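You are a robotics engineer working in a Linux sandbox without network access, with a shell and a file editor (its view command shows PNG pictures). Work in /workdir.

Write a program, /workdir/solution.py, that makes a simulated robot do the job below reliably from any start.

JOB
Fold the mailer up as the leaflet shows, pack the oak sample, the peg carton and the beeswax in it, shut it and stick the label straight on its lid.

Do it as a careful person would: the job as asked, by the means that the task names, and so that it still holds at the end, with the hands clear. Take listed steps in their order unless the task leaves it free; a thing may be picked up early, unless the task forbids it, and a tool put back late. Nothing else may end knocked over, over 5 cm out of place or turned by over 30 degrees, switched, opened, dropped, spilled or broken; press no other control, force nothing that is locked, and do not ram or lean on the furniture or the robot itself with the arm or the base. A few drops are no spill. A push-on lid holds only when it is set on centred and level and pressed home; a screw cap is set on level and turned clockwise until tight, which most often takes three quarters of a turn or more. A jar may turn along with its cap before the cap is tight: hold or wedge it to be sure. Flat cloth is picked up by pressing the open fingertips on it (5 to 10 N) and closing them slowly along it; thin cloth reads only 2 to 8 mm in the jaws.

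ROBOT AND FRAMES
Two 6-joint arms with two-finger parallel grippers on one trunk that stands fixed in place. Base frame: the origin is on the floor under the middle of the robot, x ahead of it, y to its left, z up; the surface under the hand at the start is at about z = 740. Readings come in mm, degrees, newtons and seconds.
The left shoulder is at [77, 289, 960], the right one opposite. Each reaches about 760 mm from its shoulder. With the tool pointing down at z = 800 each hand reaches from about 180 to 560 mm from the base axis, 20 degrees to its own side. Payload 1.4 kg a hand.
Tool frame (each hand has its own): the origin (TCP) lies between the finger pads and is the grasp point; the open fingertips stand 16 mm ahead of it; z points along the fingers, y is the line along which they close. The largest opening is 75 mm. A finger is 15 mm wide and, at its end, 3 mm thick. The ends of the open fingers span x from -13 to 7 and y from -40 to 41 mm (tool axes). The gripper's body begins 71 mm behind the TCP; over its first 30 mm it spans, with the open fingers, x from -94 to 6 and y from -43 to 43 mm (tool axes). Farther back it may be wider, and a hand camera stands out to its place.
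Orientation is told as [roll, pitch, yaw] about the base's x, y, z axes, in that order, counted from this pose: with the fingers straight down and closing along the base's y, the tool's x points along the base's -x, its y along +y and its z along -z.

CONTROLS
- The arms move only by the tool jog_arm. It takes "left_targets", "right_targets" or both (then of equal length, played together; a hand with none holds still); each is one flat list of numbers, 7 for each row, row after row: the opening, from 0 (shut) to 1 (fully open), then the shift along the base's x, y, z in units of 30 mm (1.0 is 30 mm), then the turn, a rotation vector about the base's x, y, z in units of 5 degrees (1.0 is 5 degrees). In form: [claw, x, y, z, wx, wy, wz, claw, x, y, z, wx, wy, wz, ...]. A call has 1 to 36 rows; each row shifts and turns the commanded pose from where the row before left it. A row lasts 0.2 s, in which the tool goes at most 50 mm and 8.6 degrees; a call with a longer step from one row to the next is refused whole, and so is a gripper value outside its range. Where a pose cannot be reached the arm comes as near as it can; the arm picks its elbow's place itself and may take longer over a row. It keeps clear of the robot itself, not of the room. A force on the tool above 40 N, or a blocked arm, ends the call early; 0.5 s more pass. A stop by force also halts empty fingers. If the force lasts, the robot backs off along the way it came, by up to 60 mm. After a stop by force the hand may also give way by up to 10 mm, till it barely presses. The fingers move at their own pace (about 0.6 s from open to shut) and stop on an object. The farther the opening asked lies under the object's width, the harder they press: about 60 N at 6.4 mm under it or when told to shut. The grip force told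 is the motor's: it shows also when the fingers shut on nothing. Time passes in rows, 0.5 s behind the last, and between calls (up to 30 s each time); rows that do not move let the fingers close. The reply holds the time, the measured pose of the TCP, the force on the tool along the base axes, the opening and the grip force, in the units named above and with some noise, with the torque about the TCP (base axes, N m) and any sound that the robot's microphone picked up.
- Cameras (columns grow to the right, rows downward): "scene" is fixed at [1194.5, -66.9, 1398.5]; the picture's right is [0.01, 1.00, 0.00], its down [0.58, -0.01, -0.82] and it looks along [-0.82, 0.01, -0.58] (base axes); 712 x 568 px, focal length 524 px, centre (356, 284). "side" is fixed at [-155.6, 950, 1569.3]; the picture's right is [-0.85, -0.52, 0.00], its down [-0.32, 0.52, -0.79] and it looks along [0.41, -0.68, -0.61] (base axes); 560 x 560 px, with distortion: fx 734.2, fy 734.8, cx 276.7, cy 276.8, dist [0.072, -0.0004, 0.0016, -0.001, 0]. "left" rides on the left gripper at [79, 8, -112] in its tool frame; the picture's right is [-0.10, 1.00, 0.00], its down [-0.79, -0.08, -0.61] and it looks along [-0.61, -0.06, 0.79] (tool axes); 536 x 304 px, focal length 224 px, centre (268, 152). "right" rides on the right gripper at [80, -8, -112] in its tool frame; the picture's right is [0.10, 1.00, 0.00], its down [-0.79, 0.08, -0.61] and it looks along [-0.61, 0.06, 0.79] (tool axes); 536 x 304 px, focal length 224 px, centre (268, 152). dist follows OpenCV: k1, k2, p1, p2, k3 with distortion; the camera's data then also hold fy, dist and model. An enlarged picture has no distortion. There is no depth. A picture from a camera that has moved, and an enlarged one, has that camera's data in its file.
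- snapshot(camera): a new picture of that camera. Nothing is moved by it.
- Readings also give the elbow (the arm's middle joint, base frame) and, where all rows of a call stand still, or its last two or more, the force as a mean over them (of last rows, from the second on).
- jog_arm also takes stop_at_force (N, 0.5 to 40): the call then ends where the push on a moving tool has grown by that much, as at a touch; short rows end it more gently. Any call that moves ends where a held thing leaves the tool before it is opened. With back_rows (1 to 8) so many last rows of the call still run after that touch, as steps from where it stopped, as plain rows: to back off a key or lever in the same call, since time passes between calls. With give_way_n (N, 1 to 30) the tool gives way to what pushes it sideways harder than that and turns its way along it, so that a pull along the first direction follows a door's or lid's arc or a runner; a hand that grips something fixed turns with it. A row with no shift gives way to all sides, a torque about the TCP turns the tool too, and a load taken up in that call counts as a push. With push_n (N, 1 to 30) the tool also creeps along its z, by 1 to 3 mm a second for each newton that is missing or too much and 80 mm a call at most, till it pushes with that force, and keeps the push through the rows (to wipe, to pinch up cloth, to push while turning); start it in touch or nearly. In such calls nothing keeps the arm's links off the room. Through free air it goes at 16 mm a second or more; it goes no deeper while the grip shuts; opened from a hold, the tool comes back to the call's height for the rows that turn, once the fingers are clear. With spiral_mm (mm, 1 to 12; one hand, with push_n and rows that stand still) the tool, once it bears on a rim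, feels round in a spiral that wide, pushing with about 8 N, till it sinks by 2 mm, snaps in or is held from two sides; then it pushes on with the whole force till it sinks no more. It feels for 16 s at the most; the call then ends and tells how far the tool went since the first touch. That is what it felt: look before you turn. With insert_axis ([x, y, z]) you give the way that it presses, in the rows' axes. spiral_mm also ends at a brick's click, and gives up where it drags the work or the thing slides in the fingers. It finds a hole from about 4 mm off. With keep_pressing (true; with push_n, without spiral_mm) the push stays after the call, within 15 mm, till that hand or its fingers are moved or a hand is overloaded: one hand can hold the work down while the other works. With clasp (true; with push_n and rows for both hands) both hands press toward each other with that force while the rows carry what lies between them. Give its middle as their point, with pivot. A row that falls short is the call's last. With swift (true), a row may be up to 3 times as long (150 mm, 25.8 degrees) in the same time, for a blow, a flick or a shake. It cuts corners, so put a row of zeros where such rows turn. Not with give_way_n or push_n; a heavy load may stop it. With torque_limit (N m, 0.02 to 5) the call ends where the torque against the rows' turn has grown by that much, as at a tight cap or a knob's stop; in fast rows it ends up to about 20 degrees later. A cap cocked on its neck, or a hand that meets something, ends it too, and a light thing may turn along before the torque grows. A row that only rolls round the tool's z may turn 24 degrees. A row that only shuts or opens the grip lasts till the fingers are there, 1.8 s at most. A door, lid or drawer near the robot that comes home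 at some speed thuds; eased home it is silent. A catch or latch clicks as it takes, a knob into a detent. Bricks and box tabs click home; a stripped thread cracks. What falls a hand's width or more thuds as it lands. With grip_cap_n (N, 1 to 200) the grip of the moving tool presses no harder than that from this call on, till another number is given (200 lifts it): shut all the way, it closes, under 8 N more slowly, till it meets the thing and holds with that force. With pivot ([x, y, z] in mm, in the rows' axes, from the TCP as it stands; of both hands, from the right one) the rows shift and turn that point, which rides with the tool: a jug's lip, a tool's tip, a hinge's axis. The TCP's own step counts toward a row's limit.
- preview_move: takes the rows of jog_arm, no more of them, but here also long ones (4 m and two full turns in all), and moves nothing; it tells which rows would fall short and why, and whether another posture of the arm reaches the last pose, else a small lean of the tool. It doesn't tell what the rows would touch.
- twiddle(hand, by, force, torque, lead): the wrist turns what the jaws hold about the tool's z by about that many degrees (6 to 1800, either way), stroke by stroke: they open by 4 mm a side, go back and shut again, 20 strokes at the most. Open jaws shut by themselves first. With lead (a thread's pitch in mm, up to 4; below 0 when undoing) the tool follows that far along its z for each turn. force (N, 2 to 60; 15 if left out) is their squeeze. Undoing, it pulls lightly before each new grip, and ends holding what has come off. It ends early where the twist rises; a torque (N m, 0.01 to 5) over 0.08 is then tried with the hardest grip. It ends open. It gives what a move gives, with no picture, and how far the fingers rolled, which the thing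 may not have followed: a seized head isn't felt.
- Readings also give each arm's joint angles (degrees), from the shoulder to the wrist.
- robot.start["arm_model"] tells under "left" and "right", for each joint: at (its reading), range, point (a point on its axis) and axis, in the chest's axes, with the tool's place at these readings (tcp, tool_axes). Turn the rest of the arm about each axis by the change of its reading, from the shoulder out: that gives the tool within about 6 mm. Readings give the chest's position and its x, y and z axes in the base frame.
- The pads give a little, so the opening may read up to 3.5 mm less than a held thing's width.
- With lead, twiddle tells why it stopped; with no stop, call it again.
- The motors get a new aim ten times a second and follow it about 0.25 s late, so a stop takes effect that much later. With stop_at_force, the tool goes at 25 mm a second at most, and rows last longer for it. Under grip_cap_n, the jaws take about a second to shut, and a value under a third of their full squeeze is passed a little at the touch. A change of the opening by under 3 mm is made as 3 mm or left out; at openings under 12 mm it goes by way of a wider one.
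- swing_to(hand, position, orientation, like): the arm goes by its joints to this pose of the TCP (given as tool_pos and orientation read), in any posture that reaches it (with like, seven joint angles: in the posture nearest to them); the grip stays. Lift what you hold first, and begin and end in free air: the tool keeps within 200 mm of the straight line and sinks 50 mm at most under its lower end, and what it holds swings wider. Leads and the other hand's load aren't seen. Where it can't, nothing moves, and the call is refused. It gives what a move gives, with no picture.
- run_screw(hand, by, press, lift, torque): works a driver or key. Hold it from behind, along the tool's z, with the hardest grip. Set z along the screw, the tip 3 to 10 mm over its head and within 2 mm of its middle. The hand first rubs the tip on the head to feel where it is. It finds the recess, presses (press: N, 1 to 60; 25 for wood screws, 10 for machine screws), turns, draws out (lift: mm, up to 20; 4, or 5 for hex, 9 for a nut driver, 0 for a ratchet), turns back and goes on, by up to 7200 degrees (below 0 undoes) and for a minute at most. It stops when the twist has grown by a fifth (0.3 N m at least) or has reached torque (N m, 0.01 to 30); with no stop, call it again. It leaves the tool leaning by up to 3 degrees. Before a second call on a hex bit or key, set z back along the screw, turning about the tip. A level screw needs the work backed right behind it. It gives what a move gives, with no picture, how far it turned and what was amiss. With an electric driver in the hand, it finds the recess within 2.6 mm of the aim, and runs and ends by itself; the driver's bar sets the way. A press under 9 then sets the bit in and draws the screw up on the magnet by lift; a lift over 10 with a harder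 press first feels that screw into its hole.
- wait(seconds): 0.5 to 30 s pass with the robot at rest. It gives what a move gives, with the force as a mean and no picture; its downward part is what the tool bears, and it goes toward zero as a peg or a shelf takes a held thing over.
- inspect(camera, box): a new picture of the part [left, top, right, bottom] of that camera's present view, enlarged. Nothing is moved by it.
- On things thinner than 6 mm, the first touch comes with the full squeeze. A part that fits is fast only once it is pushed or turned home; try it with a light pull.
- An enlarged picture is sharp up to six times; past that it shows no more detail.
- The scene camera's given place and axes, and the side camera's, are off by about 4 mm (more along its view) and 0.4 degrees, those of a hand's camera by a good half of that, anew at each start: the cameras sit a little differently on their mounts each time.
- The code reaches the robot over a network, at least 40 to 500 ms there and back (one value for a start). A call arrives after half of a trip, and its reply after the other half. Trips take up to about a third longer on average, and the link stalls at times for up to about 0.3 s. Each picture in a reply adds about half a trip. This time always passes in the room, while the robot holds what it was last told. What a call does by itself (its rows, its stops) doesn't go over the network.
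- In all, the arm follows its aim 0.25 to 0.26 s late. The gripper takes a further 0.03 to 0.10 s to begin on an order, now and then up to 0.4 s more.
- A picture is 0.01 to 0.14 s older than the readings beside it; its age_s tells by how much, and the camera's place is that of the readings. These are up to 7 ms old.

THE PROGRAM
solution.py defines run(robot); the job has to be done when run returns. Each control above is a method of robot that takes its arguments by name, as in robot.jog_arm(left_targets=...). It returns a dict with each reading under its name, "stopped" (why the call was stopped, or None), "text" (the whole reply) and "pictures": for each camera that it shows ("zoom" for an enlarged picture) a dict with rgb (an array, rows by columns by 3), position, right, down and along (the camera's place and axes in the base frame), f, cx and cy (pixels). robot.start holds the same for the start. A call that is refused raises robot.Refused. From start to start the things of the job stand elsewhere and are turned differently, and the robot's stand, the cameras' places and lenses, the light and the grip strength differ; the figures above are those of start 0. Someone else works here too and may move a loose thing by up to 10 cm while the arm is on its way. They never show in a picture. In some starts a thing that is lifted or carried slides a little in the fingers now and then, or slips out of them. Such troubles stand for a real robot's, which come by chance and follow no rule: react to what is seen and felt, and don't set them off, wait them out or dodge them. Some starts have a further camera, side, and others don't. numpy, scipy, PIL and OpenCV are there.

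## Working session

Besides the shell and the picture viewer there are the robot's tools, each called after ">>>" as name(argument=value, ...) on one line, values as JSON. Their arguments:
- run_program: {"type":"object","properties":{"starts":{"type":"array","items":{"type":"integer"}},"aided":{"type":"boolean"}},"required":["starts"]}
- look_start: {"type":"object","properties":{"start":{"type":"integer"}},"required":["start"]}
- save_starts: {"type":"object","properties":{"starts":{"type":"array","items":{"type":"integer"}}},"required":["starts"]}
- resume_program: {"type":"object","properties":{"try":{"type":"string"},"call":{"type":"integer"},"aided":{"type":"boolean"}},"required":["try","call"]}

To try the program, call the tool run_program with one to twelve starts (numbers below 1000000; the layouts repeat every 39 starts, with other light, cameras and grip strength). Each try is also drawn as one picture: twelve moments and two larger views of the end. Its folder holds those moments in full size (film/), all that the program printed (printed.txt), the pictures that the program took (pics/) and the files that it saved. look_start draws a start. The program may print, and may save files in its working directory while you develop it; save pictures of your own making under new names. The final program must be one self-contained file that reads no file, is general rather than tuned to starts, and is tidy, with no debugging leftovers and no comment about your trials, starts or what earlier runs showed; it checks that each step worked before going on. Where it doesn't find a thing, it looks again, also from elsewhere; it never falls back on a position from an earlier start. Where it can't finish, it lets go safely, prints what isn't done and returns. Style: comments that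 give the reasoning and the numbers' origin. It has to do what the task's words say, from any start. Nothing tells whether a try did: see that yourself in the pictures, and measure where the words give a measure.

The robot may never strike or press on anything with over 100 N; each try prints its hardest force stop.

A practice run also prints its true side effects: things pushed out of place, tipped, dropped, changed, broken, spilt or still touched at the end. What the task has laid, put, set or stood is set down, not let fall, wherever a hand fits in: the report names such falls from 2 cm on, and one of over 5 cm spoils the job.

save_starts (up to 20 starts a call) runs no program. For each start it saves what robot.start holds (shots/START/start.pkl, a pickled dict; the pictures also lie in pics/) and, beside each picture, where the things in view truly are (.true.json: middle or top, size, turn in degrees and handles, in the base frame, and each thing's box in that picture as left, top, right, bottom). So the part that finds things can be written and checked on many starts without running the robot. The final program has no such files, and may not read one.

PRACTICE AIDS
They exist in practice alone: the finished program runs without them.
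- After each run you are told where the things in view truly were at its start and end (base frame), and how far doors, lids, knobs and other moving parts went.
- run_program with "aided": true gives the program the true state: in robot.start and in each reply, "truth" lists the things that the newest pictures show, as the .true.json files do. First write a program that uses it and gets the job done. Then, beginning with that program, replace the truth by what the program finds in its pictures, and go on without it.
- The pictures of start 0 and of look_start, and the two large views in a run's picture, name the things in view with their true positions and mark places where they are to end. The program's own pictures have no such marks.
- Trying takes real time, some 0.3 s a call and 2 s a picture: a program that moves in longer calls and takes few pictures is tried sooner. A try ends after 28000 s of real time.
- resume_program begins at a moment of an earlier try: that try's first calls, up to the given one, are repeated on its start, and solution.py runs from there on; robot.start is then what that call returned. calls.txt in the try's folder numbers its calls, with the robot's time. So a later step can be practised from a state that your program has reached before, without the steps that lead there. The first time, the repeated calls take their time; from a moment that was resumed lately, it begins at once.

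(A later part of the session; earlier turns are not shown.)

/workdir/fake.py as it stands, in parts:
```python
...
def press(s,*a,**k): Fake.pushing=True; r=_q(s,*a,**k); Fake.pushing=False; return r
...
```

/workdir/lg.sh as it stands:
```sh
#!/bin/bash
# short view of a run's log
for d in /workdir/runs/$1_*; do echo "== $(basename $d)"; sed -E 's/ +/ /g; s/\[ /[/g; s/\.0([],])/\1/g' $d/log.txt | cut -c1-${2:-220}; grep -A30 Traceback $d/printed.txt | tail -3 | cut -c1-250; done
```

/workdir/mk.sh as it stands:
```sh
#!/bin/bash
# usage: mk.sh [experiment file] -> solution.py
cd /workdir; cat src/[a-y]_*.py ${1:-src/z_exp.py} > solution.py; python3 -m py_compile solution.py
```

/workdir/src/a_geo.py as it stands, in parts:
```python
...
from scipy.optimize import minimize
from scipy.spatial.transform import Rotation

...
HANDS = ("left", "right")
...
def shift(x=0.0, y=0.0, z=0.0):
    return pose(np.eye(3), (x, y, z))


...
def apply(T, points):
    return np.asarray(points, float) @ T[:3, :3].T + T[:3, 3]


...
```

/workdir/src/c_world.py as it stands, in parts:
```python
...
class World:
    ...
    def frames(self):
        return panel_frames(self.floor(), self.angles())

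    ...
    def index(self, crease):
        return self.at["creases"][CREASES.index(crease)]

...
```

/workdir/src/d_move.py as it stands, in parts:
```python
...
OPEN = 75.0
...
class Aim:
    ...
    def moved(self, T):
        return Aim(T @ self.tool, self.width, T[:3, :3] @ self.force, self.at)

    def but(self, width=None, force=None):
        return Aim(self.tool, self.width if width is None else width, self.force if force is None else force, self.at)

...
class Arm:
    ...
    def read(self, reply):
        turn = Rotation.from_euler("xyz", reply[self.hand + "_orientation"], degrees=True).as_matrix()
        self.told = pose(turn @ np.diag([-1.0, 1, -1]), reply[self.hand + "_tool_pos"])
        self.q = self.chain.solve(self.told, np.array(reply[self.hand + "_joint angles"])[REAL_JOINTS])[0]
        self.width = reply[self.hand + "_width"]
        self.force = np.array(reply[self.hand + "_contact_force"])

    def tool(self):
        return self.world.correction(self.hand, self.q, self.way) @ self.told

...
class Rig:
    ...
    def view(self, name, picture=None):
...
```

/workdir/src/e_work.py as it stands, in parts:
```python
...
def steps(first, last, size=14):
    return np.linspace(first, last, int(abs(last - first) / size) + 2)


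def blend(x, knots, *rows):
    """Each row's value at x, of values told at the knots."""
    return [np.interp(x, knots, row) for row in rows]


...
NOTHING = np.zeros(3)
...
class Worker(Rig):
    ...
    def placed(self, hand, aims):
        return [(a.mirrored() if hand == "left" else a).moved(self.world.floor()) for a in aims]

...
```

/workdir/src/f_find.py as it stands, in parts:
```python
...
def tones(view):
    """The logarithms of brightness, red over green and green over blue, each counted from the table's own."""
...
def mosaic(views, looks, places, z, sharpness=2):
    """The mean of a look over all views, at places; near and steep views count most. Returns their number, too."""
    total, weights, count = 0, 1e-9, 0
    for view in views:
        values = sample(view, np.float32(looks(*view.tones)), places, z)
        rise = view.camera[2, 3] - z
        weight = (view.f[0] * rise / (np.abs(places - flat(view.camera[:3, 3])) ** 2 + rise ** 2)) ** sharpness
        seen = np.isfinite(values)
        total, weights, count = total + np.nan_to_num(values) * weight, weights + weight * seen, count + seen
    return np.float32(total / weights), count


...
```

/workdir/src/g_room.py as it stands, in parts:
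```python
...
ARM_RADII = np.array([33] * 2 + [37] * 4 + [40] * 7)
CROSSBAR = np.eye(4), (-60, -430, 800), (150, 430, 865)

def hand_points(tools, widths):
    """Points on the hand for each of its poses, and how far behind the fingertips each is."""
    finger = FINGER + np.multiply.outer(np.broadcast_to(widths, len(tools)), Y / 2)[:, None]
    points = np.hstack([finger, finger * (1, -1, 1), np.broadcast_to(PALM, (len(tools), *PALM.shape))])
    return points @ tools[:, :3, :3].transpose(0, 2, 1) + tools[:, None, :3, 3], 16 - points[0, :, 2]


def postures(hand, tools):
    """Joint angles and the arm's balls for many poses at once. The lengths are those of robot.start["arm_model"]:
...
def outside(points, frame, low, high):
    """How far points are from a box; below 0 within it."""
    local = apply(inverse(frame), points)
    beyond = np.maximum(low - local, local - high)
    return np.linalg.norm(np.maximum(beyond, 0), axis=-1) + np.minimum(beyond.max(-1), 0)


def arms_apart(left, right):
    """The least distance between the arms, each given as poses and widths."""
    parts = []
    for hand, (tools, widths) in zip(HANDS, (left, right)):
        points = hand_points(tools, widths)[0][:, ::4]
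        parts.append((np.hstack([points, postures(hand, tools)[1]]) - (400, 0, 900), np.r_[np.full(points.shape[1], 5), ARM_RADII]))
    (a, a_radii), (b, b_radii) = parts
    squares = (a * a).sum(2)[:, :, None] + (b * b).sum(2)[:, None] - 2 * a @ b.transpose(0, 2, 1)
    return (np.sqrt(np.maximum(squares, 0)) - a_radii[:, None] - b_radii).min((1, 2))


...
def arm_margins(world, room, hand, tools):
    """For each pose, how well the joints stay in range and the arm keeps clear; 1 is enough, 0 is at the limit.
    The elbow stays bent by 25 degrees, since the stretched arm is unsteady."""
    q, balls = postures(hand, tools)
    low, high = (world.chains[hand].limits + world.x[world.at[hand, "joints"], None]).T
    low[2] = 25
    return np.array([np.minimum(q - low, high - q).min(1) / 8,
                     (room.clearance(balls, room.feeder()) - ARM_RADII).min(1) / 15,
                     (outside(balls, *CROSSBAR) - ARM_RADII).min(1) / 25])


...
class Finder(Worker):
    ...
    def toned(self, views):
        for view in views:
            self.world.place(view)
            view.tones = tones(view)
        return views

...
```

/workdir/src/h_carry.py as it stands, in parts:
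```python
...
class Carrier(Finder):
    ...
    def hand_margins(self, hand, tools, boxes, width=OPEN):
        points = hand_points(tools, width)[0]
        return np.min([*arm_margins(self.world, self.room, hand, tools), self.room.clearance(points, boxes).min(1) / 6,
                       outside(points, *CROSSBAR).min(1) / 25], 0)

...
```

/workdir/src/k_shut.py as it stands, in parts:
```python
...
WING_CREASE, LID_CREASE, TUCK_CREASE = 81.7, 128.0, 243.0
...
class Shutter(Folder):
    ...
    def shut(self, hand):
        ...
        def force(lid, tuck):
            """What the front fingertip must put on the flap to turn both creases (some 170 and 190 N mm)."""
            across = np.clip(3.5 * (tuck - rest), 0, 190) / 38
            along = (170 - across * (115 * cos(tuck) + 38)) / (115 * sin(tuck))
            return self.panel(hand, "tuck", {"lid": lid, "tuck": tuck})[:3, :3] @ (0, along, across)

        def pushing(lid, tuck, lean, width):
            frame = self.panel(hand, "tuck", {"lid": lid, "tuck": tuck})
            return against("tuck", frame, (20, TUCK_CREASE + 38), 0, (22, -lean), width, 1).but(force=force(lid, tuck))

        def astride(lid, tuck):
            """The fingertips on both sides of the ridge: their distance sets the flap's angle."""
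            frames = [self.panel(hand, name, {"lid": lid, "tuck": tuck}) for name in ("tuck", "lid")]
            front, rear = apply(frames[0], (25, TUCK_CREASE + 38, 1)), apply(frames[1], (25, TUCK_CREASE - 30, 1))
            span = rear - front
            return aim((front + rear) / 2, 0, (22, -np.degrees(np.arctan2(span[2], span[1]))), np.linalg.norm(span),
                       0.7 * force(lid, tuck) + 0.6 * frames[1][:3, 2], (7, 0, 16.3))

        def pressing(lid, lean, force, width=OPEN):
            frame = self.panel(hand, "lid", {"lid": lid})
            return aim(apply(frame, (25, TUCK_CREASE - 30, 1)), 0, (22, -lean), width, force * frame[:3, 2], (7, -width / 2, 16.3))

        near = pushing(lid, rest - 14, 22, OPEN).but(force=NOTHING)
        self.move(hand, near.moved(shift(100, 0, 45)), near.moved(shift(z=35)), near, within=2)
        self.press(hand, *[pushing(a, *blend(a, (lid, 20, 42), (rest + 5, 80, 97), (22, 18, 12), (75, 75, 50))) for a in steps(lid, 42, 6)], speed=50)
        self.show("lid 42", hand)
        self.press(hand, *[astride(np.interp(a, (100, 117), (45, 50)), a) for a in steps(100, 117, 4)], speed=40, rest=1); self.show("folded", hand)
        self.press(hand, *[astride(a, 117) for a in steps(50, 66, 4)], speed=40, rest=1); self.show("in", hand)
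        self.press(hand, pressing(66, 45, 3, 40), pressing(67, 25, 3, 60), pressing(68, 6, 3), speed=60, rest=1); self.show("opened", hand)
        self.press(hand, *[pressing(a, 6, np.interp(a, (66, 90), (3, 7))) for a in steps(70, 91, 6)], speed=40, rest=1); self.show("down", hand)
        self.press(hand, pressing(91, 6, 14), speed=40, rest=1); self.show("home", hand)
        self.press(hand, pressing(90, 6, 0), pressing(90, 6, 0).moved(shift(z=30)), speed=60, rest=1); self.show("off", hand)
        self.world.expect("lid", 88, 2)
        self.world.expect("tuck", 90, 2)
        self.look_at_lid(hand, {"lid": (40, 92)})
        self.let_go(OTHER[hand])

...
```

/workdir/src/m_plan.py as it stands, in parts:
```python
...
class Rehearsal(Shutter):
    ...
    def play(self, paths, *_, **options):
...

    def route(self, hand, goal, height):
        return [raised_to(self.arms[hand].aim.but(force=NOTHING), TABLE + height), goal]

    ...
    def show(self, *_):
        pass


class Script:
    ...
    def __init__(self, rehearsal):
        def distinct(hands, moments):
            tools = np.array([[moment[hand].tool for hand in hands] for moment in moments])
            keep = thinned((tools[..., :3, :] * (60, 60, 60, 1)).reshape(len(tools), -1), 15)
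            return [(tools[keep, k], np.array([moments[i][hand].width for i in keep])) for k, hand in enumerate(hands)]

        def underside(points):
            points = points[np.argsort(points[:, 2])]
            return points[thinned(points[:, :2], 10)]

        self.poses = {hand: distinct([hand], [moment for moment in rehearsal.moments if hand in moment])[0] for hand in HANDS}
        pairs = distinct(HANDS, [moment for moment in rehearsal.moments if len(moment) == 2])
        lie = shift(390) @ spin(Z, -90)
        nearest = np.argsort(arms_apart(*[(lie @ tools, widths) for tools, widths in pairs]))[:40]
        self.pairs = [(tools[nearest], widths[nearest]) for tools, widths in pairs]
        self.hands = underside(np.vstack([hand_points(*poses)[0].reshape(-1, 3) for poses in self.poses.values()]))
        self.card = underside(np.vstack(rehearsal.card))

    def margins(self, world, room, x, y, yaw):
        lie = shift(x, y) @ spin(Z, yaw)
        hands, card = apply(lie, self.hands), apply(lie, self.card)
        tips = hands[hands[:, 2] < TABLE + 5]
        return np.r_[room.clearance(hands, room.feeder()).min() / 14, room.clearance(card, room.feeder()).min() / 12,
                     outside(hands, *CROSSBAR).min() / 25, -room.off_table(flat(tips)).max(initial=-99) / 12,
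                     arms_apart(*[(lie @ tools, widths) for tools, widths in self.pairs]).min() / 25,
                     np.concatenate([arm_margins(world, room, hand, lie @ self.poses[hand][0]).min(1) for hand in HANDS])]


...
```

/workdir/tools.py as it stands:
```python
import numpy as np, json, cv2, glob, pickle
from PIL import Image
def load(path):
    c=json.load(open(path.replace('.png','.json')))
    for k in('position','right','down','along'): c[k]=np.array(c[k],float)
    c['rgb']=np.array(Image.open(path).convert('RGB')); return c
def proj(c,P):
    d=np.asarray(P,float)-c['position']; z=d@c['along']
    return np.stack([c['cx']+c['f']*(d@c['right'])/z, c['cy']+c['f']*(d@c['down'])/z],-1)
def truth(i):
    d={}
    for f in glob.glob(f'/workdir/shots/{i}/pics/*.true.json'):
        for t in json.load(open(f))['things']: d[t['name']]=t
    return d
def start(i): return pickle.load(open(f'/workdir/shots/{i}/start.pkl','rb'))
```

```bash
cd /workdir && ./lg.sh 050 200 | tail -30; free -m; cat fake.py | head -80
```

```text
== 050_start37
resumed /workdir/ckpt/37_tuck_741.9.pkl 741.9
494 t=749 lid 42: l [-21 -41 135] err[-1 2 1] w50.1 g1 F[1 1 4] M=394,7,741,-90,0 rlw=93 rwt=94 tf=94 rfe=90 row=90 riw=86 li=46 rbe=90 llw=94 lwt=86
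495 t=752 folded: l [-28 -29 113] err[-3 -10 -6] w36.8 g1 F[2 -1 5] M=395,7,741,-90,0 rlw=93 rwt=94 tf=100 rfe=90 row=90 riw=86 li=59 rbe=90 llw=94 lwt=86
496 t=756 in: l [-27 -33 91] err[-2 -4 -3] w36.8 g1 F[0 -2 4] M=395,7,741,-90,0 rwt=94 rlw=93 tf=106 rfe=90 row=90 riw=86 li=72 fw=90 rbe=90 llw=94
497 t=759 opened: l [-26 -18 102] err[-1 -1 -3] w75.0 g0 F[-3 -2 0] M=392,8,741,-89,0 rwt=94 rlw=93 tf=104 rfe=90 row=90 riw=86 li=67 rbe=90 fw=88 llw=94
498 t=760 down: l [-31 -32 68] err[-6 -8 -4] w74.8 g0 F[0 0 9] M=392,8,741,-89,0 rwt=94 rfe=90 rlw=93 row=90 fw=89 riw=86 tf=88 li=91 rbe=90 lfe=90
499 t=762 home: l [-33 -32 67] err[-8 -8 -5] w75.0 g0 F[-2 0 16] M=392,8,741,-89,0 rwt=94 rfe=90 rlw=93 row=90 fw=89 riw=86 tf=88 li=91 rbe=90 lfe=90
500 t=764 off: l [-25 -23 101] err[0 1 -2] w74.8 g0 F[0 -1 -3] M=392,9,741,-89,0 rwt=94 rfe=90 rlw=93 row=90 riw=86 rbe=90 li=91 fw=89 tf=88 lwt=86
 look 503 298/635 [391.4 9.8 -88.6] fr=88 ba=89 li=89 tu=90 rfe=100 rbe=92 ro=90 rt=90 ri=90 rw=96 lfe=91 lbe=94 lo=90 lt=90 li=90 lw=95 | M=392,9,741,-89,0 rwt=94 rlw=93 row=90 riw=86 li=91 tf=88 fw=
== shut done at call 508 t=774
               total        used        free      shared  buff/cache   available
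Mem:            3984         301        3730          13         154        3683
Swap:              0           0           0
"""Dry run: a kinematic stand-in for the robot, to catch errors and joint limits."""
import sys,os
from tools import start,truth
import plan
g={}; exec(compile(open('/workdir/solution.py').read(),'solution.py','exec'),g); globals().update(g)
class Fake:
    class Refused(Exception): pass
    def __init__(s,i):
        s.start=start(i); s.start['truth']=list(truth(i).values()); s.r=dict(s.start); s.ch={h:Chain(s.start,h) for h in HANDS}
        s.q={h:s.ch[h].at for h in HANDS}; s.t=0
        s.T={h:pose(Rotation.from_euler('xyz',s.r[h+'_orientation'],degrees=True).as_matrix()@np.diag([-1.,1,-1]),s.r[h+'_tool_pos']) for h in HANDS}
    def jog_arm(s,**k):
        txt='clock'; R={h:np.reshape(k[h+'_targets'],(-1,7)) for h in HANDS if h+'_targets' in k}; N=len(next(iter(R.values()))); assert N<=36 and all(len(r)==N for r in R.values())
        worst={}; states=[]
        def note(key,val,info): 
            if val<worst.get(key,(1e9,))[0]: worst[key]=(val,info)
        for i in range(N):
            for h,rows in R.items():
                r=rows[i]; assert 0<=r[0]<=1 and np.linalg.norm(r[1:4])*30<=50 and np.linalg.norm(r[4:])*5<=8.6
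                s.T[h]=nudge(np.r_[r[1:4]*30,r[4:]*5],s.T[h][:3,3])@s.T[h]
                s.q[h],m=s.ch[h].solve(s.T[h],s.q[h]); mg=np.abs(s.q[h][:,None]-s.ch[h].limits).min(1)-m
                if s.q[h][2]<14: mg[2]=min(mg[2],s.q[h][2]-9)
                note(h+' joint',mg.min(),f'j{mg.argmin()+1} {s.q[h].round()}'); s.r[h+'_width']=max(r[0]*75,0)
            states.append(({h:Aim(inverse(Fake.d.world.floor())@s.T[h],s.r[h+'_width']) for h in HANDS},Fake.d.world.angles()))
        for h in R:
            s.r[h+'_tool_pos']=s.T[h][:3,3]; s.r[h+'_orientation']=Rotation.from_matrix(s.T[h][:3,:3]@np.diag([-1.,1,-1])).as_euler('xyz',degrees=True)
            s.r[h+'_joint angles']=np.insert(s.q[h],2,0)
        for key,(v,info) in worst.items():
            if v<{'joint':5,'gap':25,'bar':20,'table':5}[key.split()[-1]]: txt+=f'\nLIMIT {key} {v:.0f} {info}'
        m=plan.margins(states,B=Fake.d.world.floor(),free=22); m={k:v for k,v in m.items() if 'joint' not in k and (k[0] in [h[0] for h in R] or k=='gap') and not (('card' in k or 'table' in k) and (Fake.pushing or v[0]>.6))}
        if plan.report(m,.75)!='clear': txt+='\nLIMIT '+plan.report(m,.75)
        s.t+=N*.2+.8
        if os.environ.get('P'): txt+='\nAT '+' '.join(f'{h[0]}{s.T[h][:3,3].round()}{s.q[h].round()}' for h in HANDS)
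        return dict(s.r,text=txt,clock=s.t,stopped=None)
    def wait(s,seconds): s.t+=seconds; return dict(s.r,text='clock',clock=s.t,stopped=None)
    def swing_to(s,hand,position,orientation,like=None):
        s.T[hand]=pose(Rotation.from_euler('xyz',orientation,degrees=True).as_matrix()@np.diag([-1.,1,-1]),position); return s.wait(1)
    def snapshot(s,camera): return dict(pictures={camera:s.start['pictures'][camera]})
    def inspect(s,camera,box): return dict(pictures={'zoom':s.start['pictures'][camera]})
_i,_p,_q=Dev.__init__,Rig.push,Worker.press; Fake.pushing=False
def init(s,r): Fake.d=s; _i(s,r)
def push(s,*a,**k): Fake.pushing=True; r=_p(s,*a,**k); Fake.pushing=False; return r
def press(s,*a,**k): Fake.pushing=True; r=_q(s,*a,**k); Fake.pushing=False; return r
Dev.__init__,Rig.push,Worker.press=init,push,press
World.fit=lambda s,*a,**k:(100,100)
World.search=lambda s,*a,**k:None
def spot(s,th,views,near=None):
    if th.place is None: t=s.tr[th.name]; th.place,th.yaw=flat(t['centre']),t['yaw']
    return near!=20
Dev.spot=spot; Dev.require=lambda s,ok,why:ok or ('jaws' in why or 'inner wall' in why) or s.say('LIMIT require',why); Dev.dump=lambda s,f:None
def fb(s,v): m=s.tr['mailer']; s.world.reset(s.world.at['mailer'],[*m['centre'][:2],m['yaw']],1); return 1
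Dev.find_blank=fb; g['turn_label_to_feeder']=lambda *a:None
import t34; RM=t34.rooms()
def rest(s): r=RM[NUMBER%39]; s.off_rest,s.off_table,s.wood=r.off_rest,r.off_table,r.wood
Room.map_the_rest=rest
Arm.learn=lambda s:s.lead.fill(0)
find_mount=g['find_mount']=lambda v,h:(nominal_mount(h),1)
os.makedirs('/workdir/tmp/fake',exist_ok=True); os.chdir('/workdir/tmp/fake')
for i in sys.argv[1:]:
    open('log.txt','w').close(); t=time.time(); run(Fake(int(i))); L=open('log.txt').read().split('\n')
    print('start',i,'cpu',round(time.time()-t,1),([''] + [l for l in L if ' t=' in l])[-1][:30])
    for k,l in enumerate(L):
        if any(k in l for k in ('LIMIT','TROUBLE','NOT DONE','FAILED','END','Error','File','lies','plan')): print(l[:230].replace('LIMIT ',''),'<',next((m.split(':')[0] for m in L[k:] if ' t=' in m),''))
```

```bash
cd /workdir && cp -r src bak/src_ctx6 && python3 - <<'E'
import re
def sub(f,a,b,n=1):
    s=open(f).read(); assert s.count(a)>=1,(f,a); open(f,'w').write(s.replace(a,b) if n==0 else s.replace(a,b,n))
sub('src/g_room.py','CROSSBAR = np.eye(4), (-60, -430, 800), (150, 430, 865)','''# The robot's crossbar, with the 12 mm that it keeps the (open) hand off it.
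CROSSBAR = np.eye(4), (-60, -430, 700), (162, 430, 853)''')
sub('src/g_room.py','(outside(balls, *CROSSBAR) - ARM_RADII).min(1) / 25])','(outside(balls, *CROSSBAR) - ARM_RADII).min(1) / 25 + 0.5])')
sub('src/h_carry.py','outside(points, *CROSSBAR).min(1) / 25], 0)','outside(hand_points(tools, OPEN)[0], *CROSSBAR).min(1) / 16], 0)')
sub('src/g_room.py','''        parts.append((np.hstack([points, postures(hand, tools)[1]]) - (400, 0, 900), np.r_[np.full(points.shape[1], 5), ARM_RADII]))
    (a, a_radii), (b, b_radii) = parts
    squares = (a * a).sum(2)[:, :, None] + (b * b).sum(2)[:, None] - 2 * a @ b.transpose(0, 2, 1)
    return (np.sqrt(np.maximum(squares, 0)) - a_radii[:, None] - b_radii).min((1, 2))''','''        parts.append(np.hstack([points, postures(hand, tools)[1]]))
    radii = np.r_[np.full(points.shape[1], 5), ARM_RADII]
    return np.array([(cdist(*pair) - radii[:, None] - radii).min() for pair in zip(*parts)])''')
sub('src/a_geo.py','from scipy.spatial.transform','from scipy.spatial.distance import cdist\nfrom scipy.spatial.transform')
sub('src/m_plan.py','''        def distinct(hands, moments):
''','''        def distinct(hands, moments):
            moments = [moment for moment in moments if all(hand in moment for hand in hands)]
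''')
sub('src/m_plan.py','''        self.poses = {hand: distinct([hand], [moment for moment in rehearsal.moments if hand in moment])[0] for hand in HANDS}
        pairs = distinct(HANDS, [moment for moment in rehearsal.moments if len(moment) == 2])
''','''        def swept(moments):
            return underside(np.vstack([hand_points(*distinct([hand], moments)[0])[0].reshape(-1, 3) for hand in HANDS]))

        self.poses = {hand: distinct([hand], rehearsal.moments)[0] for hand in HANDS}
        pairs = distinct(HANDS, rehearsal.moments)
''')
sub('src/m_plan.py','''        self.hands = underside(np.vstack([hand_points(*poses)[0].reshape(-1, 3) for poses in self.poses.values()]))
''','''        self.hands = swept(rehearsal.moments)
        # The robot checks the commanded pose, which lies some 1.5 mm farther for each newton.
        self.commanded = swept([{hand: one.moved(shift(*1.5 * one.force)).but(OPEN) for hand, one in moment.items()}
                                for moment in rehearsal.moments])
''')
sub('src/m_plan.py','outside(hands, *CROSSBAR).min() / 25','outside(apply(lie, self.commanded), *CROSSBAR).min() / 16')
# shut
s=open('src/k_shut.py').read()
s=s.replace('''(170 - across''','''(150 - across''').replace('some 170 and 190','some 150 and 190')
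s=s.replace('''apply(frames[1], (25, TUCK_CREASE - 30, 1))
            span''','''apply(frames[1], (25, TUCK_CREASE - 30, -2))
            span''').replace('0.7 * force(lid, tuck) + 0.6 * frames[1][:3, 2], (7, 0, 16.3))','force(lid, tuck), (7, 0, 16.3))')
a=s.index("        self.press(hand, *[pushing(a, *blend(a, (lid, 20, 42)"); b=s.index("        self.press(hand, pressing(66, 45")
s=s[:a]+'''        knots, lids = (min(rest + 5, 79), 80, 97), np.maximum(lid, (-90, 20, 42))
        lacking = self.insist(hand, [pushing(np.interp(a, knots, lids), a, *blend(a, knots, (22, 18, 12), (75, 75, 50)))
                                     for a in steps(knots[0], 97, 3)]); self.show("lid 42", hand)
        # The flap's end clears the front wall if it is folded by 108 degrees when the lid is at 57.
        lacking = self.insist(hand, [astride(max(np.interp(a, (100, 118), (43, 47)), lid), a) for a in steps(100, 118, 4)], lacking); self.show("folded", hand)
        lacking = self.insist(hand, [astride(a, 118) for a in steps(max(47, lid), 56, 4)], lacking); self.show("56", hand)
        self.insist(hand, [astride(a, 117) for a in steps(56, 66, 4)], lacking); self.show("in", hand)
'''+s[b:]
open('src/k_shut.py','w').write(s)
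sub('src/e_work.py','''    def route(self''','''    def insist(self, hand, path, lacking=NOTHING):
        """Follows a path under a load that is only roughly known. What the hand lacks at the end is added to the
        command, up to 15 mm, and returned."""
        arm, path = self.arms[hand], self.placed(hand, path)
        for _ in range(3):
            self.play({hand: [one.moved(shift(*lacking)) for one in path]}, 45, 1)
            path = path[-1:]
            miss = apply(path[0].tool, path[0].at) - apply(arm.tool(), path[0].at)
            if np.linalg.norm(miss) < 3:
                break
            lacking = np.clip(lacking + 0.8 * miss, -15, 15)
        return lacking

    def route(self''')
sub('src/g_room.py','view.tones = tones(view)','view.tones = np.float16(tones(view))')
sub('src/f_find.py','np.float32(looks(*view.tones))','np.float32(looks(*np.float32(view.tones)))')
E
./mk.sh; export OMP_NUM_THREADS=1; V=9 python3 fake.py 9 | tail -30
```

```text
start 9 cpu 21.9 510 t=869 wiped: r [ 53 -42  8
lies {'ears': array([394.2,  42.1, -98.7]), 'box': array([394.2,  42.1, -98.7]), 'lid': array([413.1,  -9.5, -95.7])} 0.002790990867223007 < 33 t=31 gripped
   221 ['gap 26 (0.7) #3 w4-w4'] < 223 t=341 front 70
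   232 ['gap 16 (0.5) #2 finger-w4'] < 233 t=359 front 94
   273 ['gap 24 (0.7) #4 finger-w4'] < 274 t=428 landed
   274 ['gap 26 (0.7) #0 finger-w4'] < 274 t=428 landed
   460 ['l card -1 (-0.4) #13 finger[-14.   7.  -6.] tuck'] < 461 t=763 lid 42
label plan (np.float64(0.008), np.float64(0.0), -1, np.int64(55), np.int64(45), 0) < 487 t=816 label pinched
END 517 877.5999999999993 cpu 22 wall 22 MB 339 < 
```

```bash
cd /workdir && python3 - <<'E'
def sub(f,a,b,n=1):
    s=open(f).read(); assert s.count(a)>=1,(f,a); open(f,'w').write(s.replace(a,b) if n==0 else s.replace(a,b,n))
sub('src/m_plan.py','''    def route(self''','''    def insist(self, hand, path, lacking=None):
        self.press(hand, *path)

    def route(self''')
E
./mk.sh; export OMP_NUM_THREADS=1; V=9 python3 fake.py 9 | tail -30; rm -f ckpt/*; (while true; do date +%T; free -m | sed -n 2p; ps -eo rss,pcpu,cmd --sort=-rss | head -3 | cut -c1-100; sleep 60; done > tmp/mem.txt 2>&1 &)
```

```text
start 9 cpu 22.4 510 t=866 wiped: r [ 53 -42  8
lies {'ears': array([394.2,  42.1, -98.7]), 'box': array([394.2,  42.1, -98.7]), 'lid': array([390.1,   4.9, -90.1])} 0.002790990867223007 < 33 t=31 gripped
   221 ['gap 26 (0.7) #3 w4-w4'] < 223 t=341 front 70
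   232 ['gap 16 (0.5) #2 finger-w4'] < 233 t=359 front 94
   273 ['gap 24 (0.7) #4 finger-w4'] < 274 t=428 landed
   274 ['gap 26 (0.7) #0 finger-w4'] < 274 t=428 landed
   460 ['l card -1 (-0.4) #13 finger[-14.   7.  -6.] tuck'] < 461 t=760 lid 42
   466 ['l bar 13 (0.5) #7 w4'] < 467 t=770 in
   467 ['l bar 13 (0.5) #0 w4'] < 467 t=770 in
   468 ['l bar 13 (0.5) #0 w4'] < 468 t=774 opened
label plan (np.float64(0.008), np.float64(0.0), -1, np.int64(55), np.int64(45), 0) < 487 t=813 label pinched
   501 ['r bar 17 (0.6) #4 w4'] < 501 t=839 label left
END 517 874.5999999999996 cpu 23 wall 22 MB 339 < 
```

>>> run_program(starts=[7,9,14,20,25,32], aided=true)

```text
start 7: the program ran to its end; ended at 696 s after 510 calls; force stops 0; side effects: none; picture: runs/058_start7/film.png
truly, at the start (base frame, mm): mailer middle [366.0, -20.0, 741.0], turned -87.0 degrees; oak sample middle [531.0, 375.0, 748.0], turned -112.0 degrees; mailer inside top [370.0, -19.0, 743.0], turned -87.0 degrees; peg carton middle [423.0, 370.0, 748.0], turned -75.0 degrees; beeswax middle [318.0, 352.0, 748.0], turned 148.0 degrees; label middle [393.0, -336.0, 815.0], turned -83.0 degrees; mailer front wall middle [273.0, -24.0, 741.0], turned to 0.0 degrees (shut 90.0, open 0.0); mailer left inner wall middle [357.0, 183.0, 741.0], turned to 0.0 degrees (shut 90.0, open 0.0); mailer right front ear middle [279.0, -140.0, 741.0], turned to -0.0 degrees (shut 90.0, open 0.0); mailer left wall top middle [359.0, 146.0, 741.0], turned to 0.0 degrees (shut 90.0, open 0.0); mailer left front ear middle [269.0, 93.0, 741.0], turned to -0.0 degrees (shut 90.0, open 0.0); mailer left outer wall middle [360.0, 108.0, 741.0], turned to -0.0 degrees (shut 90.0, open 0.0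); mailer right outer wall middle [371.0, -147.0, 741.0], turned to -0.0 degrees (shut 90.0, open 0.0); mailer right wall top middle [373.0, -185.0, 741.0], turned to 0.0 degrees (shut 90.0, open 0.0); mailer back wall middle [459.0, -16.0, 741.0], turned to -0.0 degrees (shut 90.0, open 0.0); mailer left back ear middle [453.0, 101.0, 741.0], turned to 0.0 degrees (shut 90.0, open 0.0)
truly, at the end (base frame, mm): mailer middle [374.0, 86.0, 741.0], turned -95.0 degrees; oak sample middle [531.0, 375.0, 748.0], turned -112.0 degrees; mailer inside top [378.0, 86.0, 743.0], turned -95.0 degrees; peg carton middle [423.0, 370.0, 748.0], turned -75.0 degrees; beeswax middle [318.0, 352.0, 748.0], turned 148.0 degrees; label middle [393.0, -336.0, 815.0], turned -83.0 degrees; mailer right inner wall middle [362.0, -72.0, 800.0], turned to 60.8 degrees (shut 90.0, open 0.0); mailer left inner wall middle [390.0, 283.0, 776.0], turned to 1.0 degrees (shut 90.0, open 0.0); mailer right wall top middle [362.0, -76.0, 764.0], turned to 21.6 degrees (shut 90.0, open 0.0); mailer left wall top middle [387.0, 248.0, 764.0], turned to 0.9 degrees (shut 90.0, open 0.0); mailer right outer wall middle [365.0, -40.0, 752.0], turned to 17.3 degrees (shut 90.0, open 0.0); mailer left outer wall middle [384.0, 212.0, 752.0], turned to 17.7 degrees (shut 90.0, open 0.0); mailer right front ear middle [302.0, -6.0, 783.0], turned to 74.7 degrees (shut 90.0, open 0.0); mailer left front ear middle [317.0, 180.0, 784.0], turned to 91.2 degrees (shut 90.0, open 0.0); mailer right back ear middle [433.0, -19.0, 782.0], turned to 68.3 degrees (shut 90.0, open 0.0); mailer left back ear middle [446.0, 170.0, 783.0], turned to 90.9 degrees (shut 90.0, open 0.0)
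truly, parts that move: mailer front wall turns from 90 (shut) to 0 (open) degrees: 0 at the start, -1 to 92.3 on the way, 44 at the end; mailer left inner wall turns from 90 (shut) to 0 (open) degrees: 0 at the start, -0.3 to 7.9 on the way, 1 at the end; mailer right front ear turns from 90 (shut) to 0 (open) degrees: -0 at the start, -0 to 172 on the way, 74.7 at the end; mailer left wall top turns from 90 (shut) to 0 (open) degrees: 0 at the start, -0.6 to 8.7 on the way, 0.9 at the end; mailer left front ear turns from 90 (shut) to 0 (open) degrees: -0 at the start, -0 to 172 on the way, 91.2 at the end; mailer left outer wall turns from 90 (shut) to 0 (open) degrees: -0 at the start, -3.3 to 47.5 on the way, 17.7 at the end; mailer right outer wall turns from 90 (shut) to 0 (open) degrees: -0 at the start, -5.1 to 90.3 on the way, 17.3 at the end; mailer right wall top turns from 90 (shut) to 0 (open) degrees: 0 at the start, -1.4 to 74.9 on the way, 21.6 at the end

start 9: the program ran to its end; ended at 925 s after 615 calls; force stops 0; side effects: none; picture: runs/058_start9/film.png
truly, at the start (base frame, mm): mailer middle [403.0, 6.0, 741.0], turned -109.0 degrees; oak sample middle [360.0, 247.0, 748.0], turned 64.0 degrees; mailer inside top [407.0, 5.0, 743.0], turned -109.0 degrees; peg carton middle [572.0, 336.0, 748.0], turned 71.0 degrees; beeswax middle [589.0, 137.0, 748.0], turned -68.0 degrees; label middle [500.0, -325.0, 815.0], turned -85.0 degrees; mailer right wall top middle [350.0, -151.0, 741.0], turned to 0.0 degrees (shut 90.0, open 0.0); mailer right outer wall middle [362.0, -115.0, 741.0], turned to -0.0 degrees (shut 90.0, open 0.0); mailer right front ear middle [279.0, -75.0, 741.0], turned to -0.0 degrees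 (shut 90.0, open 0.0); mailer right inner wall middle [338.0, -186.0, 741.0], turned to 0.0 degrees (shut 90.0, open 0.0); mailer left front ear middle [353.0, 146.0, 741.0], turned to -0.0 degrees (shut 90.0, open 0.0); mailer right back ear middle [453.0, -134.0, 741.0], turned to 0.0 degrees (shut 90.0, open 0.0); mailer left inner wall middle [468.0, 198.0, 741.0], turned to 0.0 degrees (shut 90.0, open 0.0); mailer left wall top middle [456.0, 163.0, 741.0], turned to 0.0 degrees (shut 90.0, open 0.0); mailer front wall middle [315.0, 36.0, 741.0], turned to 0.0 degrees (shut 90.0, open 0.0); mailer left outer wall middle [444.0, 127.0, 741.0], turned to -0.0 degrees (shut 90.0, open 0.0)
truly, at the end (base frame, mm): mailer middle [406.0, 33.0, 741.0], turned -94.0 degrees; oak sample middle [403.0, 38.0, 751.0], turned 86.0 degrees; mailer inside top [410.0, 33.0, 743.0], turned -94.0 degrees; peg carton middle [404.0, 30.0, 767.0], turned -94.0 degrees; beeswax middle [457.0, 330.0, 748.0], turned -11.0 degrees; label middle [500.0, -325.0, 815.0], turned -85.0 degrees; mailer left wall top middle [412.0, 123.0, 811.0], turned to 89.9 degrees (shut 90.0, open 0.0); mailer right wall top middle [399.0, -57.0, 811.0], turned to 82.1 degrees (shut 90.0, open 0.0); mailer left outer wall middle [413.0, 127.0, 776.0], turned to 89.6 degrees (shut 90.0, open 0.0); mailer right outer wall middle [399.0, -60.0, 776.0], turned to 89.6 degrees (shut 90.0, open 0.0); mailer left lid wing middle [502.0, 134.0, 860.0], turned to 1.2 degrees (shut 90.0, open 0.0); mailer right lid wing middle [487.0, -81.0, 860.0], turned to 1.2 degrees (shut 90.0, open 0.0); mailer left front ear middle [380.0, 126.0, 775.0], turned to 89.5 degrees (shut 90.0, open 0.0); mailer left inner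 wall middle [412.0, 120.0, 777.0], turned to 89.5 degrees (shut 90.0, open 0.0); mailer right inner wall middle [399.0, -53.0, 777.0], turned to 97.3 degrees (shut 90.0, open 0.0); mailer right front ear middle [366.0, -54.0, 775.0], turned to 89.5 degrees (shut 90.0, open 0.0)
truly, parts that move: mailer right wall top turns from 90 (shut) to 0 (open) degrees: 0 at the start, -1.5 to 98.1 on the way, 82.1 at the end; mailer right outer wall turns from 90 (shut) to 0 (open) degrees: -0 at the start, -5.2 to 90.3 on the way, 89.6 at the end; mailer right front ear turns from 90 (shut) to 0 (open) degrees: -0 at the start, -0 to 172 on the way, 89.5 at the end; mailer right inner wall turns from 90 (shut) to 0 (open) degrees: 0 at the start, -1 to 103.7 on the way, 97.3 at the end; mailer left front ear turns from 90 (shut) to 0 (open) degrees: -0 at the start, -0 to 172 on the way, 89.5 at the end; mailer right back ear turns from 90 (shut) to 0 (open) degrees: 0 at the start, 0 to 172 on the way, 89.5 at the end; mailer left inner wall turns from 90 (shut) to 0 (open) degrees: 0 at the start, -0.1 to 106 on the way, 89.5 at the end; mailer left wall top turns from 90 (shut) to 0 (open) degrees: 0 at the start, -0.3 to 98.2 on the way, 89.9 at the end

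start 14: the program ran to its end; ended at 819 s after 471 calls; force stops 0; side effects: none; picture: runs/058_start14/film.png
truly, at the start (base frame, mm): mailer middle [433.0, 96.0, 741.0], turned -151.0 degrees; oak sample middle [646.0, 362.0, 748.0], turned 124.0 degrees; mailer inside top [435.0, 92.0, 743.0], turned -151.0 degrees; peg carton middle [445.0, 480.0, 748.0], turned 18.0 degrees; beeswax middle [354.0, 279.0, 748.0], turned 148.0 degrees; label middle [488.0, -312.0, 815.0], turned -98.0 degrees; mailer right inner wall middle [256.0, -3.0, 741.0], turned to -0.0 degrees (shut 90.0, open 0.0); mailer right wall top middle [288.0, 15.0, 741.0], turned to -0.0 degrees (shut 90.0, open 0.0); mailer right outer wall middle [321.0, 34.0, 741.0], turned to -0.0 degrees (shut 90.0, open 0.0); mailer right back ear middle [376.0, -41.0, 741.0], turned to 0.0 degrees (shut 90.0, open 0.0); mailer front wall middle [388.0, 177.0, 741.0], turned to 0.0 degrees (shut 90.0, open 0.0); mailer right front ear middle [287.0, 120.0, 741.0], turned to -0.0 degrees (shut 90.0, open 0.0); mailer right lid wing middle [429.0, -119.0, 741.0], turned to 0.0 degrees (shut 90.0, open 0.0); mailer left front ear middle [491.0, 233.0, 741.0], turned to -0.0 degrees (shut 90.0, open 0.0); mailer back wall middle [479.0, 14.0, 741.0], turned to -0.0 degrees (shut 90.0, open 0.0); mailer lid middle [523.0, -66.0, 741.0], turned to -0.0 degrees (shut 90.0, open 0.0)
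truly, at the end (base frame, mm): mailer middle [434.0, -29.0, 797.0], turned -103.0 degrees; oak sample middle [646.0, 362.0, 748.0], turned 124.0 degrees; mailer inside top [436.0, -30.0, 794.0], turned -103.0 degrees; peg carton middle [445.0, 480.0, 748.0], turned 18.0 degrees; beeswax middle [353.0, 357.0, 748.0], turned -159.0 degrees; label middle [488.0, -312.0, 815.0], turned -98.0 degrees; mailer right outer wall middle [445.0, -127.0, 808.0], turned to 89.6 degrees (shut 90.0, open 0.0); mailer right inner wall middle [447.0, -121.0, 808.0], turned to 86.9 degrees (shut 90.0, open 0.0); mailer right wall top middle [477.0, -131.0, 819.0], turned to 92.5 degrees (shut 90.0, open 0.0); mailer left inner wall middle [481.0, 169.0, 799.0], turned to 0.8 degrees (shut 90.0, open 0.0); mailer front wall middle [446.0, -32.0, 866.0], turned to 86.6 degrees (shut 90.0, open 0.0); mailer left wall top middle [471.0, 133.0, 798.0], turned to 0.7 degrees (shut 90.0, open 0.0); mailer left outer wall middle [462.0, 96.0, 798.0], turned to 1.0 degrees (shut 90.0, open 0.0); mailer back wall middle [485.0, -40.0, 751.0], turned to 87.2 degrees (shut 90.0, open 0.0); mailer right lid wing middle [549.0, -165.0, 754.0], turned to 0.3 degrees (shut 90.0, open 0.0); mailer left front ear middle [474.0, 54.0, 841.0], turned to 90.0 degrees (shut 90.0, open 0.0)
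truly, parts that move: mailer right inner wall turns from 90 (shut) to 0 (open) degrees: -0 at the start, -0.5 to 104 on the way, 86.9 at the end; mailer right wall top turns from 90 (shut) to 0 (open) degrees: -0 at the start, -0.9 to 98.2 on the way, 92.5 at the end; mailer right outer wall turns from 90 (shut) to 0 (open) degrees: -0 at the start, -3.5 to 89.9 on the way, 89.6 at the end; mailer right back ear turns from 90 (shut) to 0 (open) degrees: 0 at the start, 0 to 172 on the way, 89.5 at the end; mailer front wall turns from 90 (shut) to 0 (open) degrees: 0 at the start, -1 to 92.3 on the way, 86.6 at the end; mailer right front ear turns from 90 (shut) to 0 (open) degrees: -0 at the start, -0 to 172 on the way, 89.5 at the end; mailer right lid wing turns from 90 (shut) to 0 (open) degrees: 0 at the start, 0 to 1.3 on the way, 0.3 at the end; mailer left front ear turns from 90 (shut) to 0 (open) degrees: -0 at the start, -0 to 172 on the way, 90 at the end

start 20: the program ran to its end; ended at 338 s after 176 calls; force stops 0; side effects: none; picture: runs/058_start20/film.png
truly, at the start (base frame, mm): mailer middle [511.0, -18.0, 741.0], turned 8.0 degrees; oak sample middle [526.0, 396.0, 748.0], turned -82.0 degrees; mailer inside top [511.0, -14.0, 743.0], turned 8.0 degrees; peg carton middle [339.0, 399.0, 748.0], turned -168.0 degrees; beeswax middle [338.0, 262.0, 748.0], turned -155.0 degrees; label middle [487.0, -371.0, 815.0], turned -86.0 degrees; mailer left inner wall middle [310.0, -46.0, 741.0], turned to 0.0 degrees (shut 90.0, open 0.0); mailer left wall top middle [347.0, -41.0, 741.0], turned to 0.0 degrees (shut 90.0, open 0.0); mailer left outer wall middle [385.0, -35.0, 741.0], turned to -0.0 degrees (shut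 90.0, open 0.0); mailer left front ear middle [409.0, -125.0, 741.0], turned to -0.0 degrees (shut 90.0, open 0.0); mailer left back ear middle [383.0, 58.0, 741.0], turned to 0.0 degrees (shut 90.0, open 0.0); mailer front wall middle [524.0, -110.0, 741.0], turned to 0.0 degrees (shut 90.0, open 0.0); mailer left lid wing middle [379.0, 151.0, 741.0], turned to 0.0 degrees (shut 90.0, open 0.0); mailer tuck flap middle [474.0, 253.0, 741.0], turned to -0.0 degrees (shut 90.0, open 0.0); mailer back wall middle [498.0, 75.0, 741.0], turned to -0.0 degrees (shut 90.0, open 0.0); mailer lid middle [486.0, 166.0, 741.0], turned to -0.0 degrees (shut 90.0, open 0.0)
truly, at the end (base frame, mm): mailer middle [513.0, 25.0, 742.0], turned -4.0 degrees; oak sample middle [527.0, 399.0, 748.0], turned -82.0 degrees; mailer inside top [513.0, 29.0, 743.0], turned -4.0 degrees; peg carton middle [339.0, 399.0, 748.0], turned -168.0 degrees; beeswax middle [358.0, 320.0, 748.0], turned -146.0 degrees; label middle [487.0, -371.0, 815.0], turned -86.0 degrees; mailer front wall middle [507.0, -68.0, 742.0], turned to 0.0 degrees (shut 90.0, open 0.0); mailer left front ear middle [391.0, -60.0, 742.0], turned to 0.0 degrees (shut 90.0, open 0.0); mailer left outer wall middle [385.0, 33.0, 742.0], turned to -0.0 degrees (shut 90.0, open 0.0); mailer left lid wing middle [417.0, 217.0, 742.0], turned to 0.0 degrees (shut 90.0, open 0.0); mailer left back ear middle [403.0, 124.0, 742.0], turned to 0.0 degrees (shut 90.0, open 0.0); mailer left wall top middle [347.0, 35.0, 742.0], turned to -0.0 degrees (shut 90.0, open 0.0); mailer back wall middle [519.0, 118.0, 742.0], turned to -0.0 degrees (shut 90.0, open 0.0); mailer left inner wall middle [310.0, 38.0, 742.0], turned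 to 0.0 degrees (shut 90.0, open 0.0); mailer right front ear middle [623.0, -75.0, 742.0], turned to 0.0 degrees (shut 90.0, open 0.0); mailer right outer wall middle [641.0, 16.0, 742.0], turned to 0.0 degrees (shut 90.0, open 0.0)
truly, parts that move: mailer left inner wall turns from 90 (shut) to 0 (open) degrees: 0 at the start, 0 to 0 on the way, 0 at the end; mailer left wall top turns from 90 (shut) to 0 (open) degrees: 0 at the start, 0 to 0 on the way, -0 at the end; mailer left outer wall turns from 90 (shut) to 0 (open) degrees: -0 at the start, -0 to -0 on the way, -0 at the end; mailer left front ear turns from 90 (shut) to 0 (open) degrees: -0 at the start, -0 to -0 on the way, 0 at the end; mailer left back ear turns from 90 (shut) to 0 (open) degrees: 0 at the start, 0 to 0 on the way, 0 at the end; mailer front wall turns from 90 (shut) to 0 (open) degrees: 0 at the start, 0 to 0 on the way, 0 at the end; mailer left lid wing turns from 90 (shut) to 0 (open) degrees: 0 at the start, 0 to 0 on the way, 0 at the end; mailer tuck flap turns from 90 (shut) to 0 (open) degrees: -0 at the start, -0 to -0 on the way, 0 at the end

start 25: the program ran to its end; ended at 913 s after 564 calls; force stops 0; side effects: none; picture: runs/058_start25/film.png
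truly, at the start (base frame, mm): mailer middle [405.0, -4.0, 741.0], turned -104.0 degrees; oak sample middle [526.0, 335.0, 748.0], turned -73.0 degrees; mailer inside top [409.0, -5.0, 743.0], turned -104.0 degrees; peg carton middle [276.0, 287.0, 748.0], turned -89.0 degrees; beeswax middle [357.0, 331.0, 748.0], turned -154.0 degrees; label middle [263.0, -355.0, 815.0], turned -83.0 degrees; label feeder middle [296.0, -351.0, 777.0], turned -83.0 degrees; mailer left front ear middle [344.0, 131.0, 741.0], turned to -0.0 degrees (shut 90.0, open 0.0); mailer left inner wall middle [455.0, 193.0, 741.0], turned to 0.0 degrees (shut 90.0, open 0.0); mailer left wall top middle [446.0, 157.0, 741.0], turned to 0.0 degrees (shut 90.0, open 0.0); mailer left outer wall middle [436.0, 120.0, 741.0], turned to -0.0 degrees (shut 90.0, open 0.0); mailer right inner wall middle [355.0, -201.0, 741.0], turned to 0.0 degrees (shut 90.0, open 0.0); mailer right wall top middle [364.0, -165.0, 741.0], turned to 0.0 degrees (shut 90.0, open 0.0); mailer front wall middle [314.0, 19.0, 741.0], turned to 0.0 degrees (shut 90.0, open 0.0); mailer left back ear middle [523.0, 86.0, 741.0], turned to 0.0 degrees (shut 90.0, open 0.0); mailer right outer wall middle [373.0, -128.0, 741.0], turned to -0.0 degrees (shut 90.0, open 0.0)
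truly, at the end (base frame, mm): mailer middle [392.0, -15.0, 741.0], turned -85.0 degrees; peg carton middle [390.0, -17.0, 767.0], turned 95.0 degrees; beeswax middle [357.0, 331.0, 748.0], turned -154.0 degrees; label middle [263.0, -355.0, 815.0], turned -83.0 degrees; mailer left wall top middle [384.0, 75.0, 811.0], turned to 84.5 degrees (shut 90.0, open 0.0); mailer right wall top middle [399.0, -105.0, 811.0], turned to 86.3 degrees (shut 90.0, open 0.0); mailer left outer wall middle [384.0, 78.0, 776.0], turned to 89.6 degrees (shut 90.0, open 0.0); mailer right outer wall middle [399.0, -108.0, 776.0], turned to 89.6 degrees (shut 90.0, open 0.0); mailer left lid wing middle [471.0, 100.0, 860.0], turned to 1.2 degrees (shut 90.0, open 0.0); mailer left front ear middle [351.0, 72.0, 775.0], turned to 89.5 degrees (shut 90.0, open 0.0); mailer left inner wall middle [384.0, 71.0, 777.0], turned to 94.9 degrees (shut 90.0, open 0.0); mailer right lid wing middle [489.0, -115.0, 860.0], turned to 1.2 degrees (shut 90.0, open 0.0); mailer right front ear middle [366.0, -107.0, 775.0], turned to 89.5 degrees (shut 90.0, open 0.0); mailer right inner wall middle [399.0, -101.0, 777.0], turned to 93.1 degrees (shut 90.0, open 0.0); mailer left back ear middle [417.0, 78.0, 775.0], turned to 89.5 degrees (shut 90.0, open 0.0); mailer right back ear middle [432.0, -102.0, 775.0], turned to 89.6 degrees (shut 90.0, open 0.0)
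truly, parts that move: mailer left front ear turns from 90 (shut) to 0 (open) degrees: -0 at the start, -0 to 172 on the way, 89.5 at the end; mailer left inner wall turns from 90 (shut) to 0 (open) degrees: 0 at the start, -0.5 to 100 on the way, 94.9 at the end; mailer left wall top turns from 90 (shut) to 0 (open) degrees: 0 at the start, -0.6 to 98.1 on the way, 84.5 at the end; mailer left outer wall turns from 90 (shut) to 0 (open) degrees: -0 at the start, -3 to 90.3 on the way, 89.6 at the end; mailer right inner wall turns from 90 (shut) to 0 (open) degrees: 0 at the start, -0.8 to 103 on the way, 93.1 at the end; mailer right wall top turns from 90 (shut) to 0 (open) degrees: 0 at the start, -1.2 to 93.7 on the way, 86.3 at the end; mailer front wall turns from 90 (shut) to 0 (open) degrees: 0 at the start, -1.1 to 92.3 on the way, 89.7 at the end; mailer left back ear turns from 90 (shut) to 0 (open) degrees: 0 at the start, 0 to 172 on the way, 89.5 at the end

start 32: the program ran to its end; ended at 411 s after 321 calls; force stops 0; side effects: none; picture: runs/058_start32/film.png
truly, at the start (base frame, mm): mailer middle [353.0, -7.0, 741.0], turned -92.0 degrees; oak sample middle [530.0, 212.0, 748.0], turned 17.0 degrees; mailer inside top [357.0, -7.0, 743.0], turned -92.0 degrees; peg carton middle [457.0, 341.0, 748.0], turned 40.0 degrees; beeswax middle [287.0, 333.0, 748.0], turned 145.0 degrees; label middle [359.0, -343.0, 815.0], turned -80.0 degrees; mailer left inner wall middle [359.0, 196.0, 741.0], turned to 0.0 degrees (shut 90.0, open 0.0); mailer right outer wall middle [349.0, -134.0, 741.0], turned to -0.0 degrees (shut 90.0, open 0.0); mailer left wall top middle [358.0, 159.0, 741.0], turned to 0.0 degrees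 (shut 90.0, open 0.0); mailer right front ear middle [257.0, -120.0, 741.0], turned to -0.0 degrees (shut 90.0, open 0.0); mailer right wall top middle [348.0, -172.0, 741.0], turned to 0.0 degrees (shut 90.0, open 0.0); mailer left outer wall middle [357.0, 121.0, 741.0], turned to -0.0 degrees (shut 90.0, open 0.0); mailer right inner wall middle [347.0, -210.0, 741.0], turned to 0.0 degrees (shut 90.0, open 0.0); mailer left front ear middle [264.0, 112.0, 741.0], turned to -0.0 degrees (shut 90.0, open 0.0); mailer front wall middle [260.0, -4.0, 741.0], turned to 0.0 degrees (shut 90.0, open 0.0); mailer right back ear middle [442.0, -125.0, 741.0], turned to 0.0 degrees (shut 90.0, open 0.0)
truly, at the end (base frame, mm): mailer middle [400.0, 51.0, 742.0], turned -97.0 degrees; oak sample middle [462.0, 445.0, 748.0], turned 0.0 degrees; mailer inside top [404.0, 50.0, 743.0], turned -97.0 degrees; peg carton middle [365.0, 385.0, 748.0], turned -45.0 degrees; beeswax middle [287.0, 333.0, 748.0], turned 145.0 degrees; label middle [359.0, -343.0, 815.0], turned -80.0 degrees; mailer right outer wall middle [384.0, -76.0, 742.0], turned to 0.3 degrees (shut 90.0, open 0.0); mailer right back ear middle [480.0, -50.0, 768.0], turned to 90.6 degrees (shut 90.0, open 0.0); mailer right wall top middle [379.0, -114.0, 742.0], turned to -0.1 degrees (shut 90.0, open 0.0); mailer left back ear middle [502.0, 123.0, 767.0], turned to 101.8 degrees (shut 90.0, open 0.0); mailer back wall middle [493.0, 39.0, 742.0], turned to -0.2 degrees (shut 90.0, open 0.0); mailer left wall top middle [420.0, 215.0, 742.0], turned to -0.0 degrees (shut 90.0, open 0.0); mailer right front ear middle [298.0, -27.0, 769.0], turned to 90.3 degrees (shut 90.0, open 0.0); mailer right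 inner wall middle [375.0, -151.0, 742.0], turned to -0.1 degrees (shut 90.0, open 0.0); mailer left outer wall middle [416.0, 178.0, 742.0], turned to 0.0 degrees (shut 90.0, open 0.0); mailer left inner wall middle [425.0, 252.0, 742.0], turned to -0.0 degrees (shut 90.0, open 0.0)
truly, parts that move: mailer left inner wall turns from 90 (shut) to 0 (open) degrees: 0 at the start, 0 to 0 on the way, -0 at the end; mailer right outer wall turns from 90 (shut) to 0 (open) degrees: -0 at the start, -0 to 0.7 on the way, 0.3 at the end; mailer left wall top turns from 90 (shut) to 0 (open) degrees: 0 at the start, 0 to 0 on the way, -0 at the end; mailer right front ear turns from 90 (shut) to 0 (open) degrees: -0 at the start, -0 to 172 on the way, 90.3 at the end; mailer right wall top turns from 90 (shut) to 0 (open) degrees: 0 at the start, -0.1 to 0 on the way, -0.1 at the end; mailer left outer wall turns from 90 (shut) to 0 (open) degrees: -0 at the start, -0 to 0.1 on the way, 0 at the end; mailer right inner wall turns from 90 (shut) to 0 (open) degrees: 0 at the start, -0.1 to 0 on the way, -0.1 at the end; mailer left front ear turns from 90 (shut) to 0 (open) degrees: -0 at the start, -0 to -0 on the way, 0 at the end
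```

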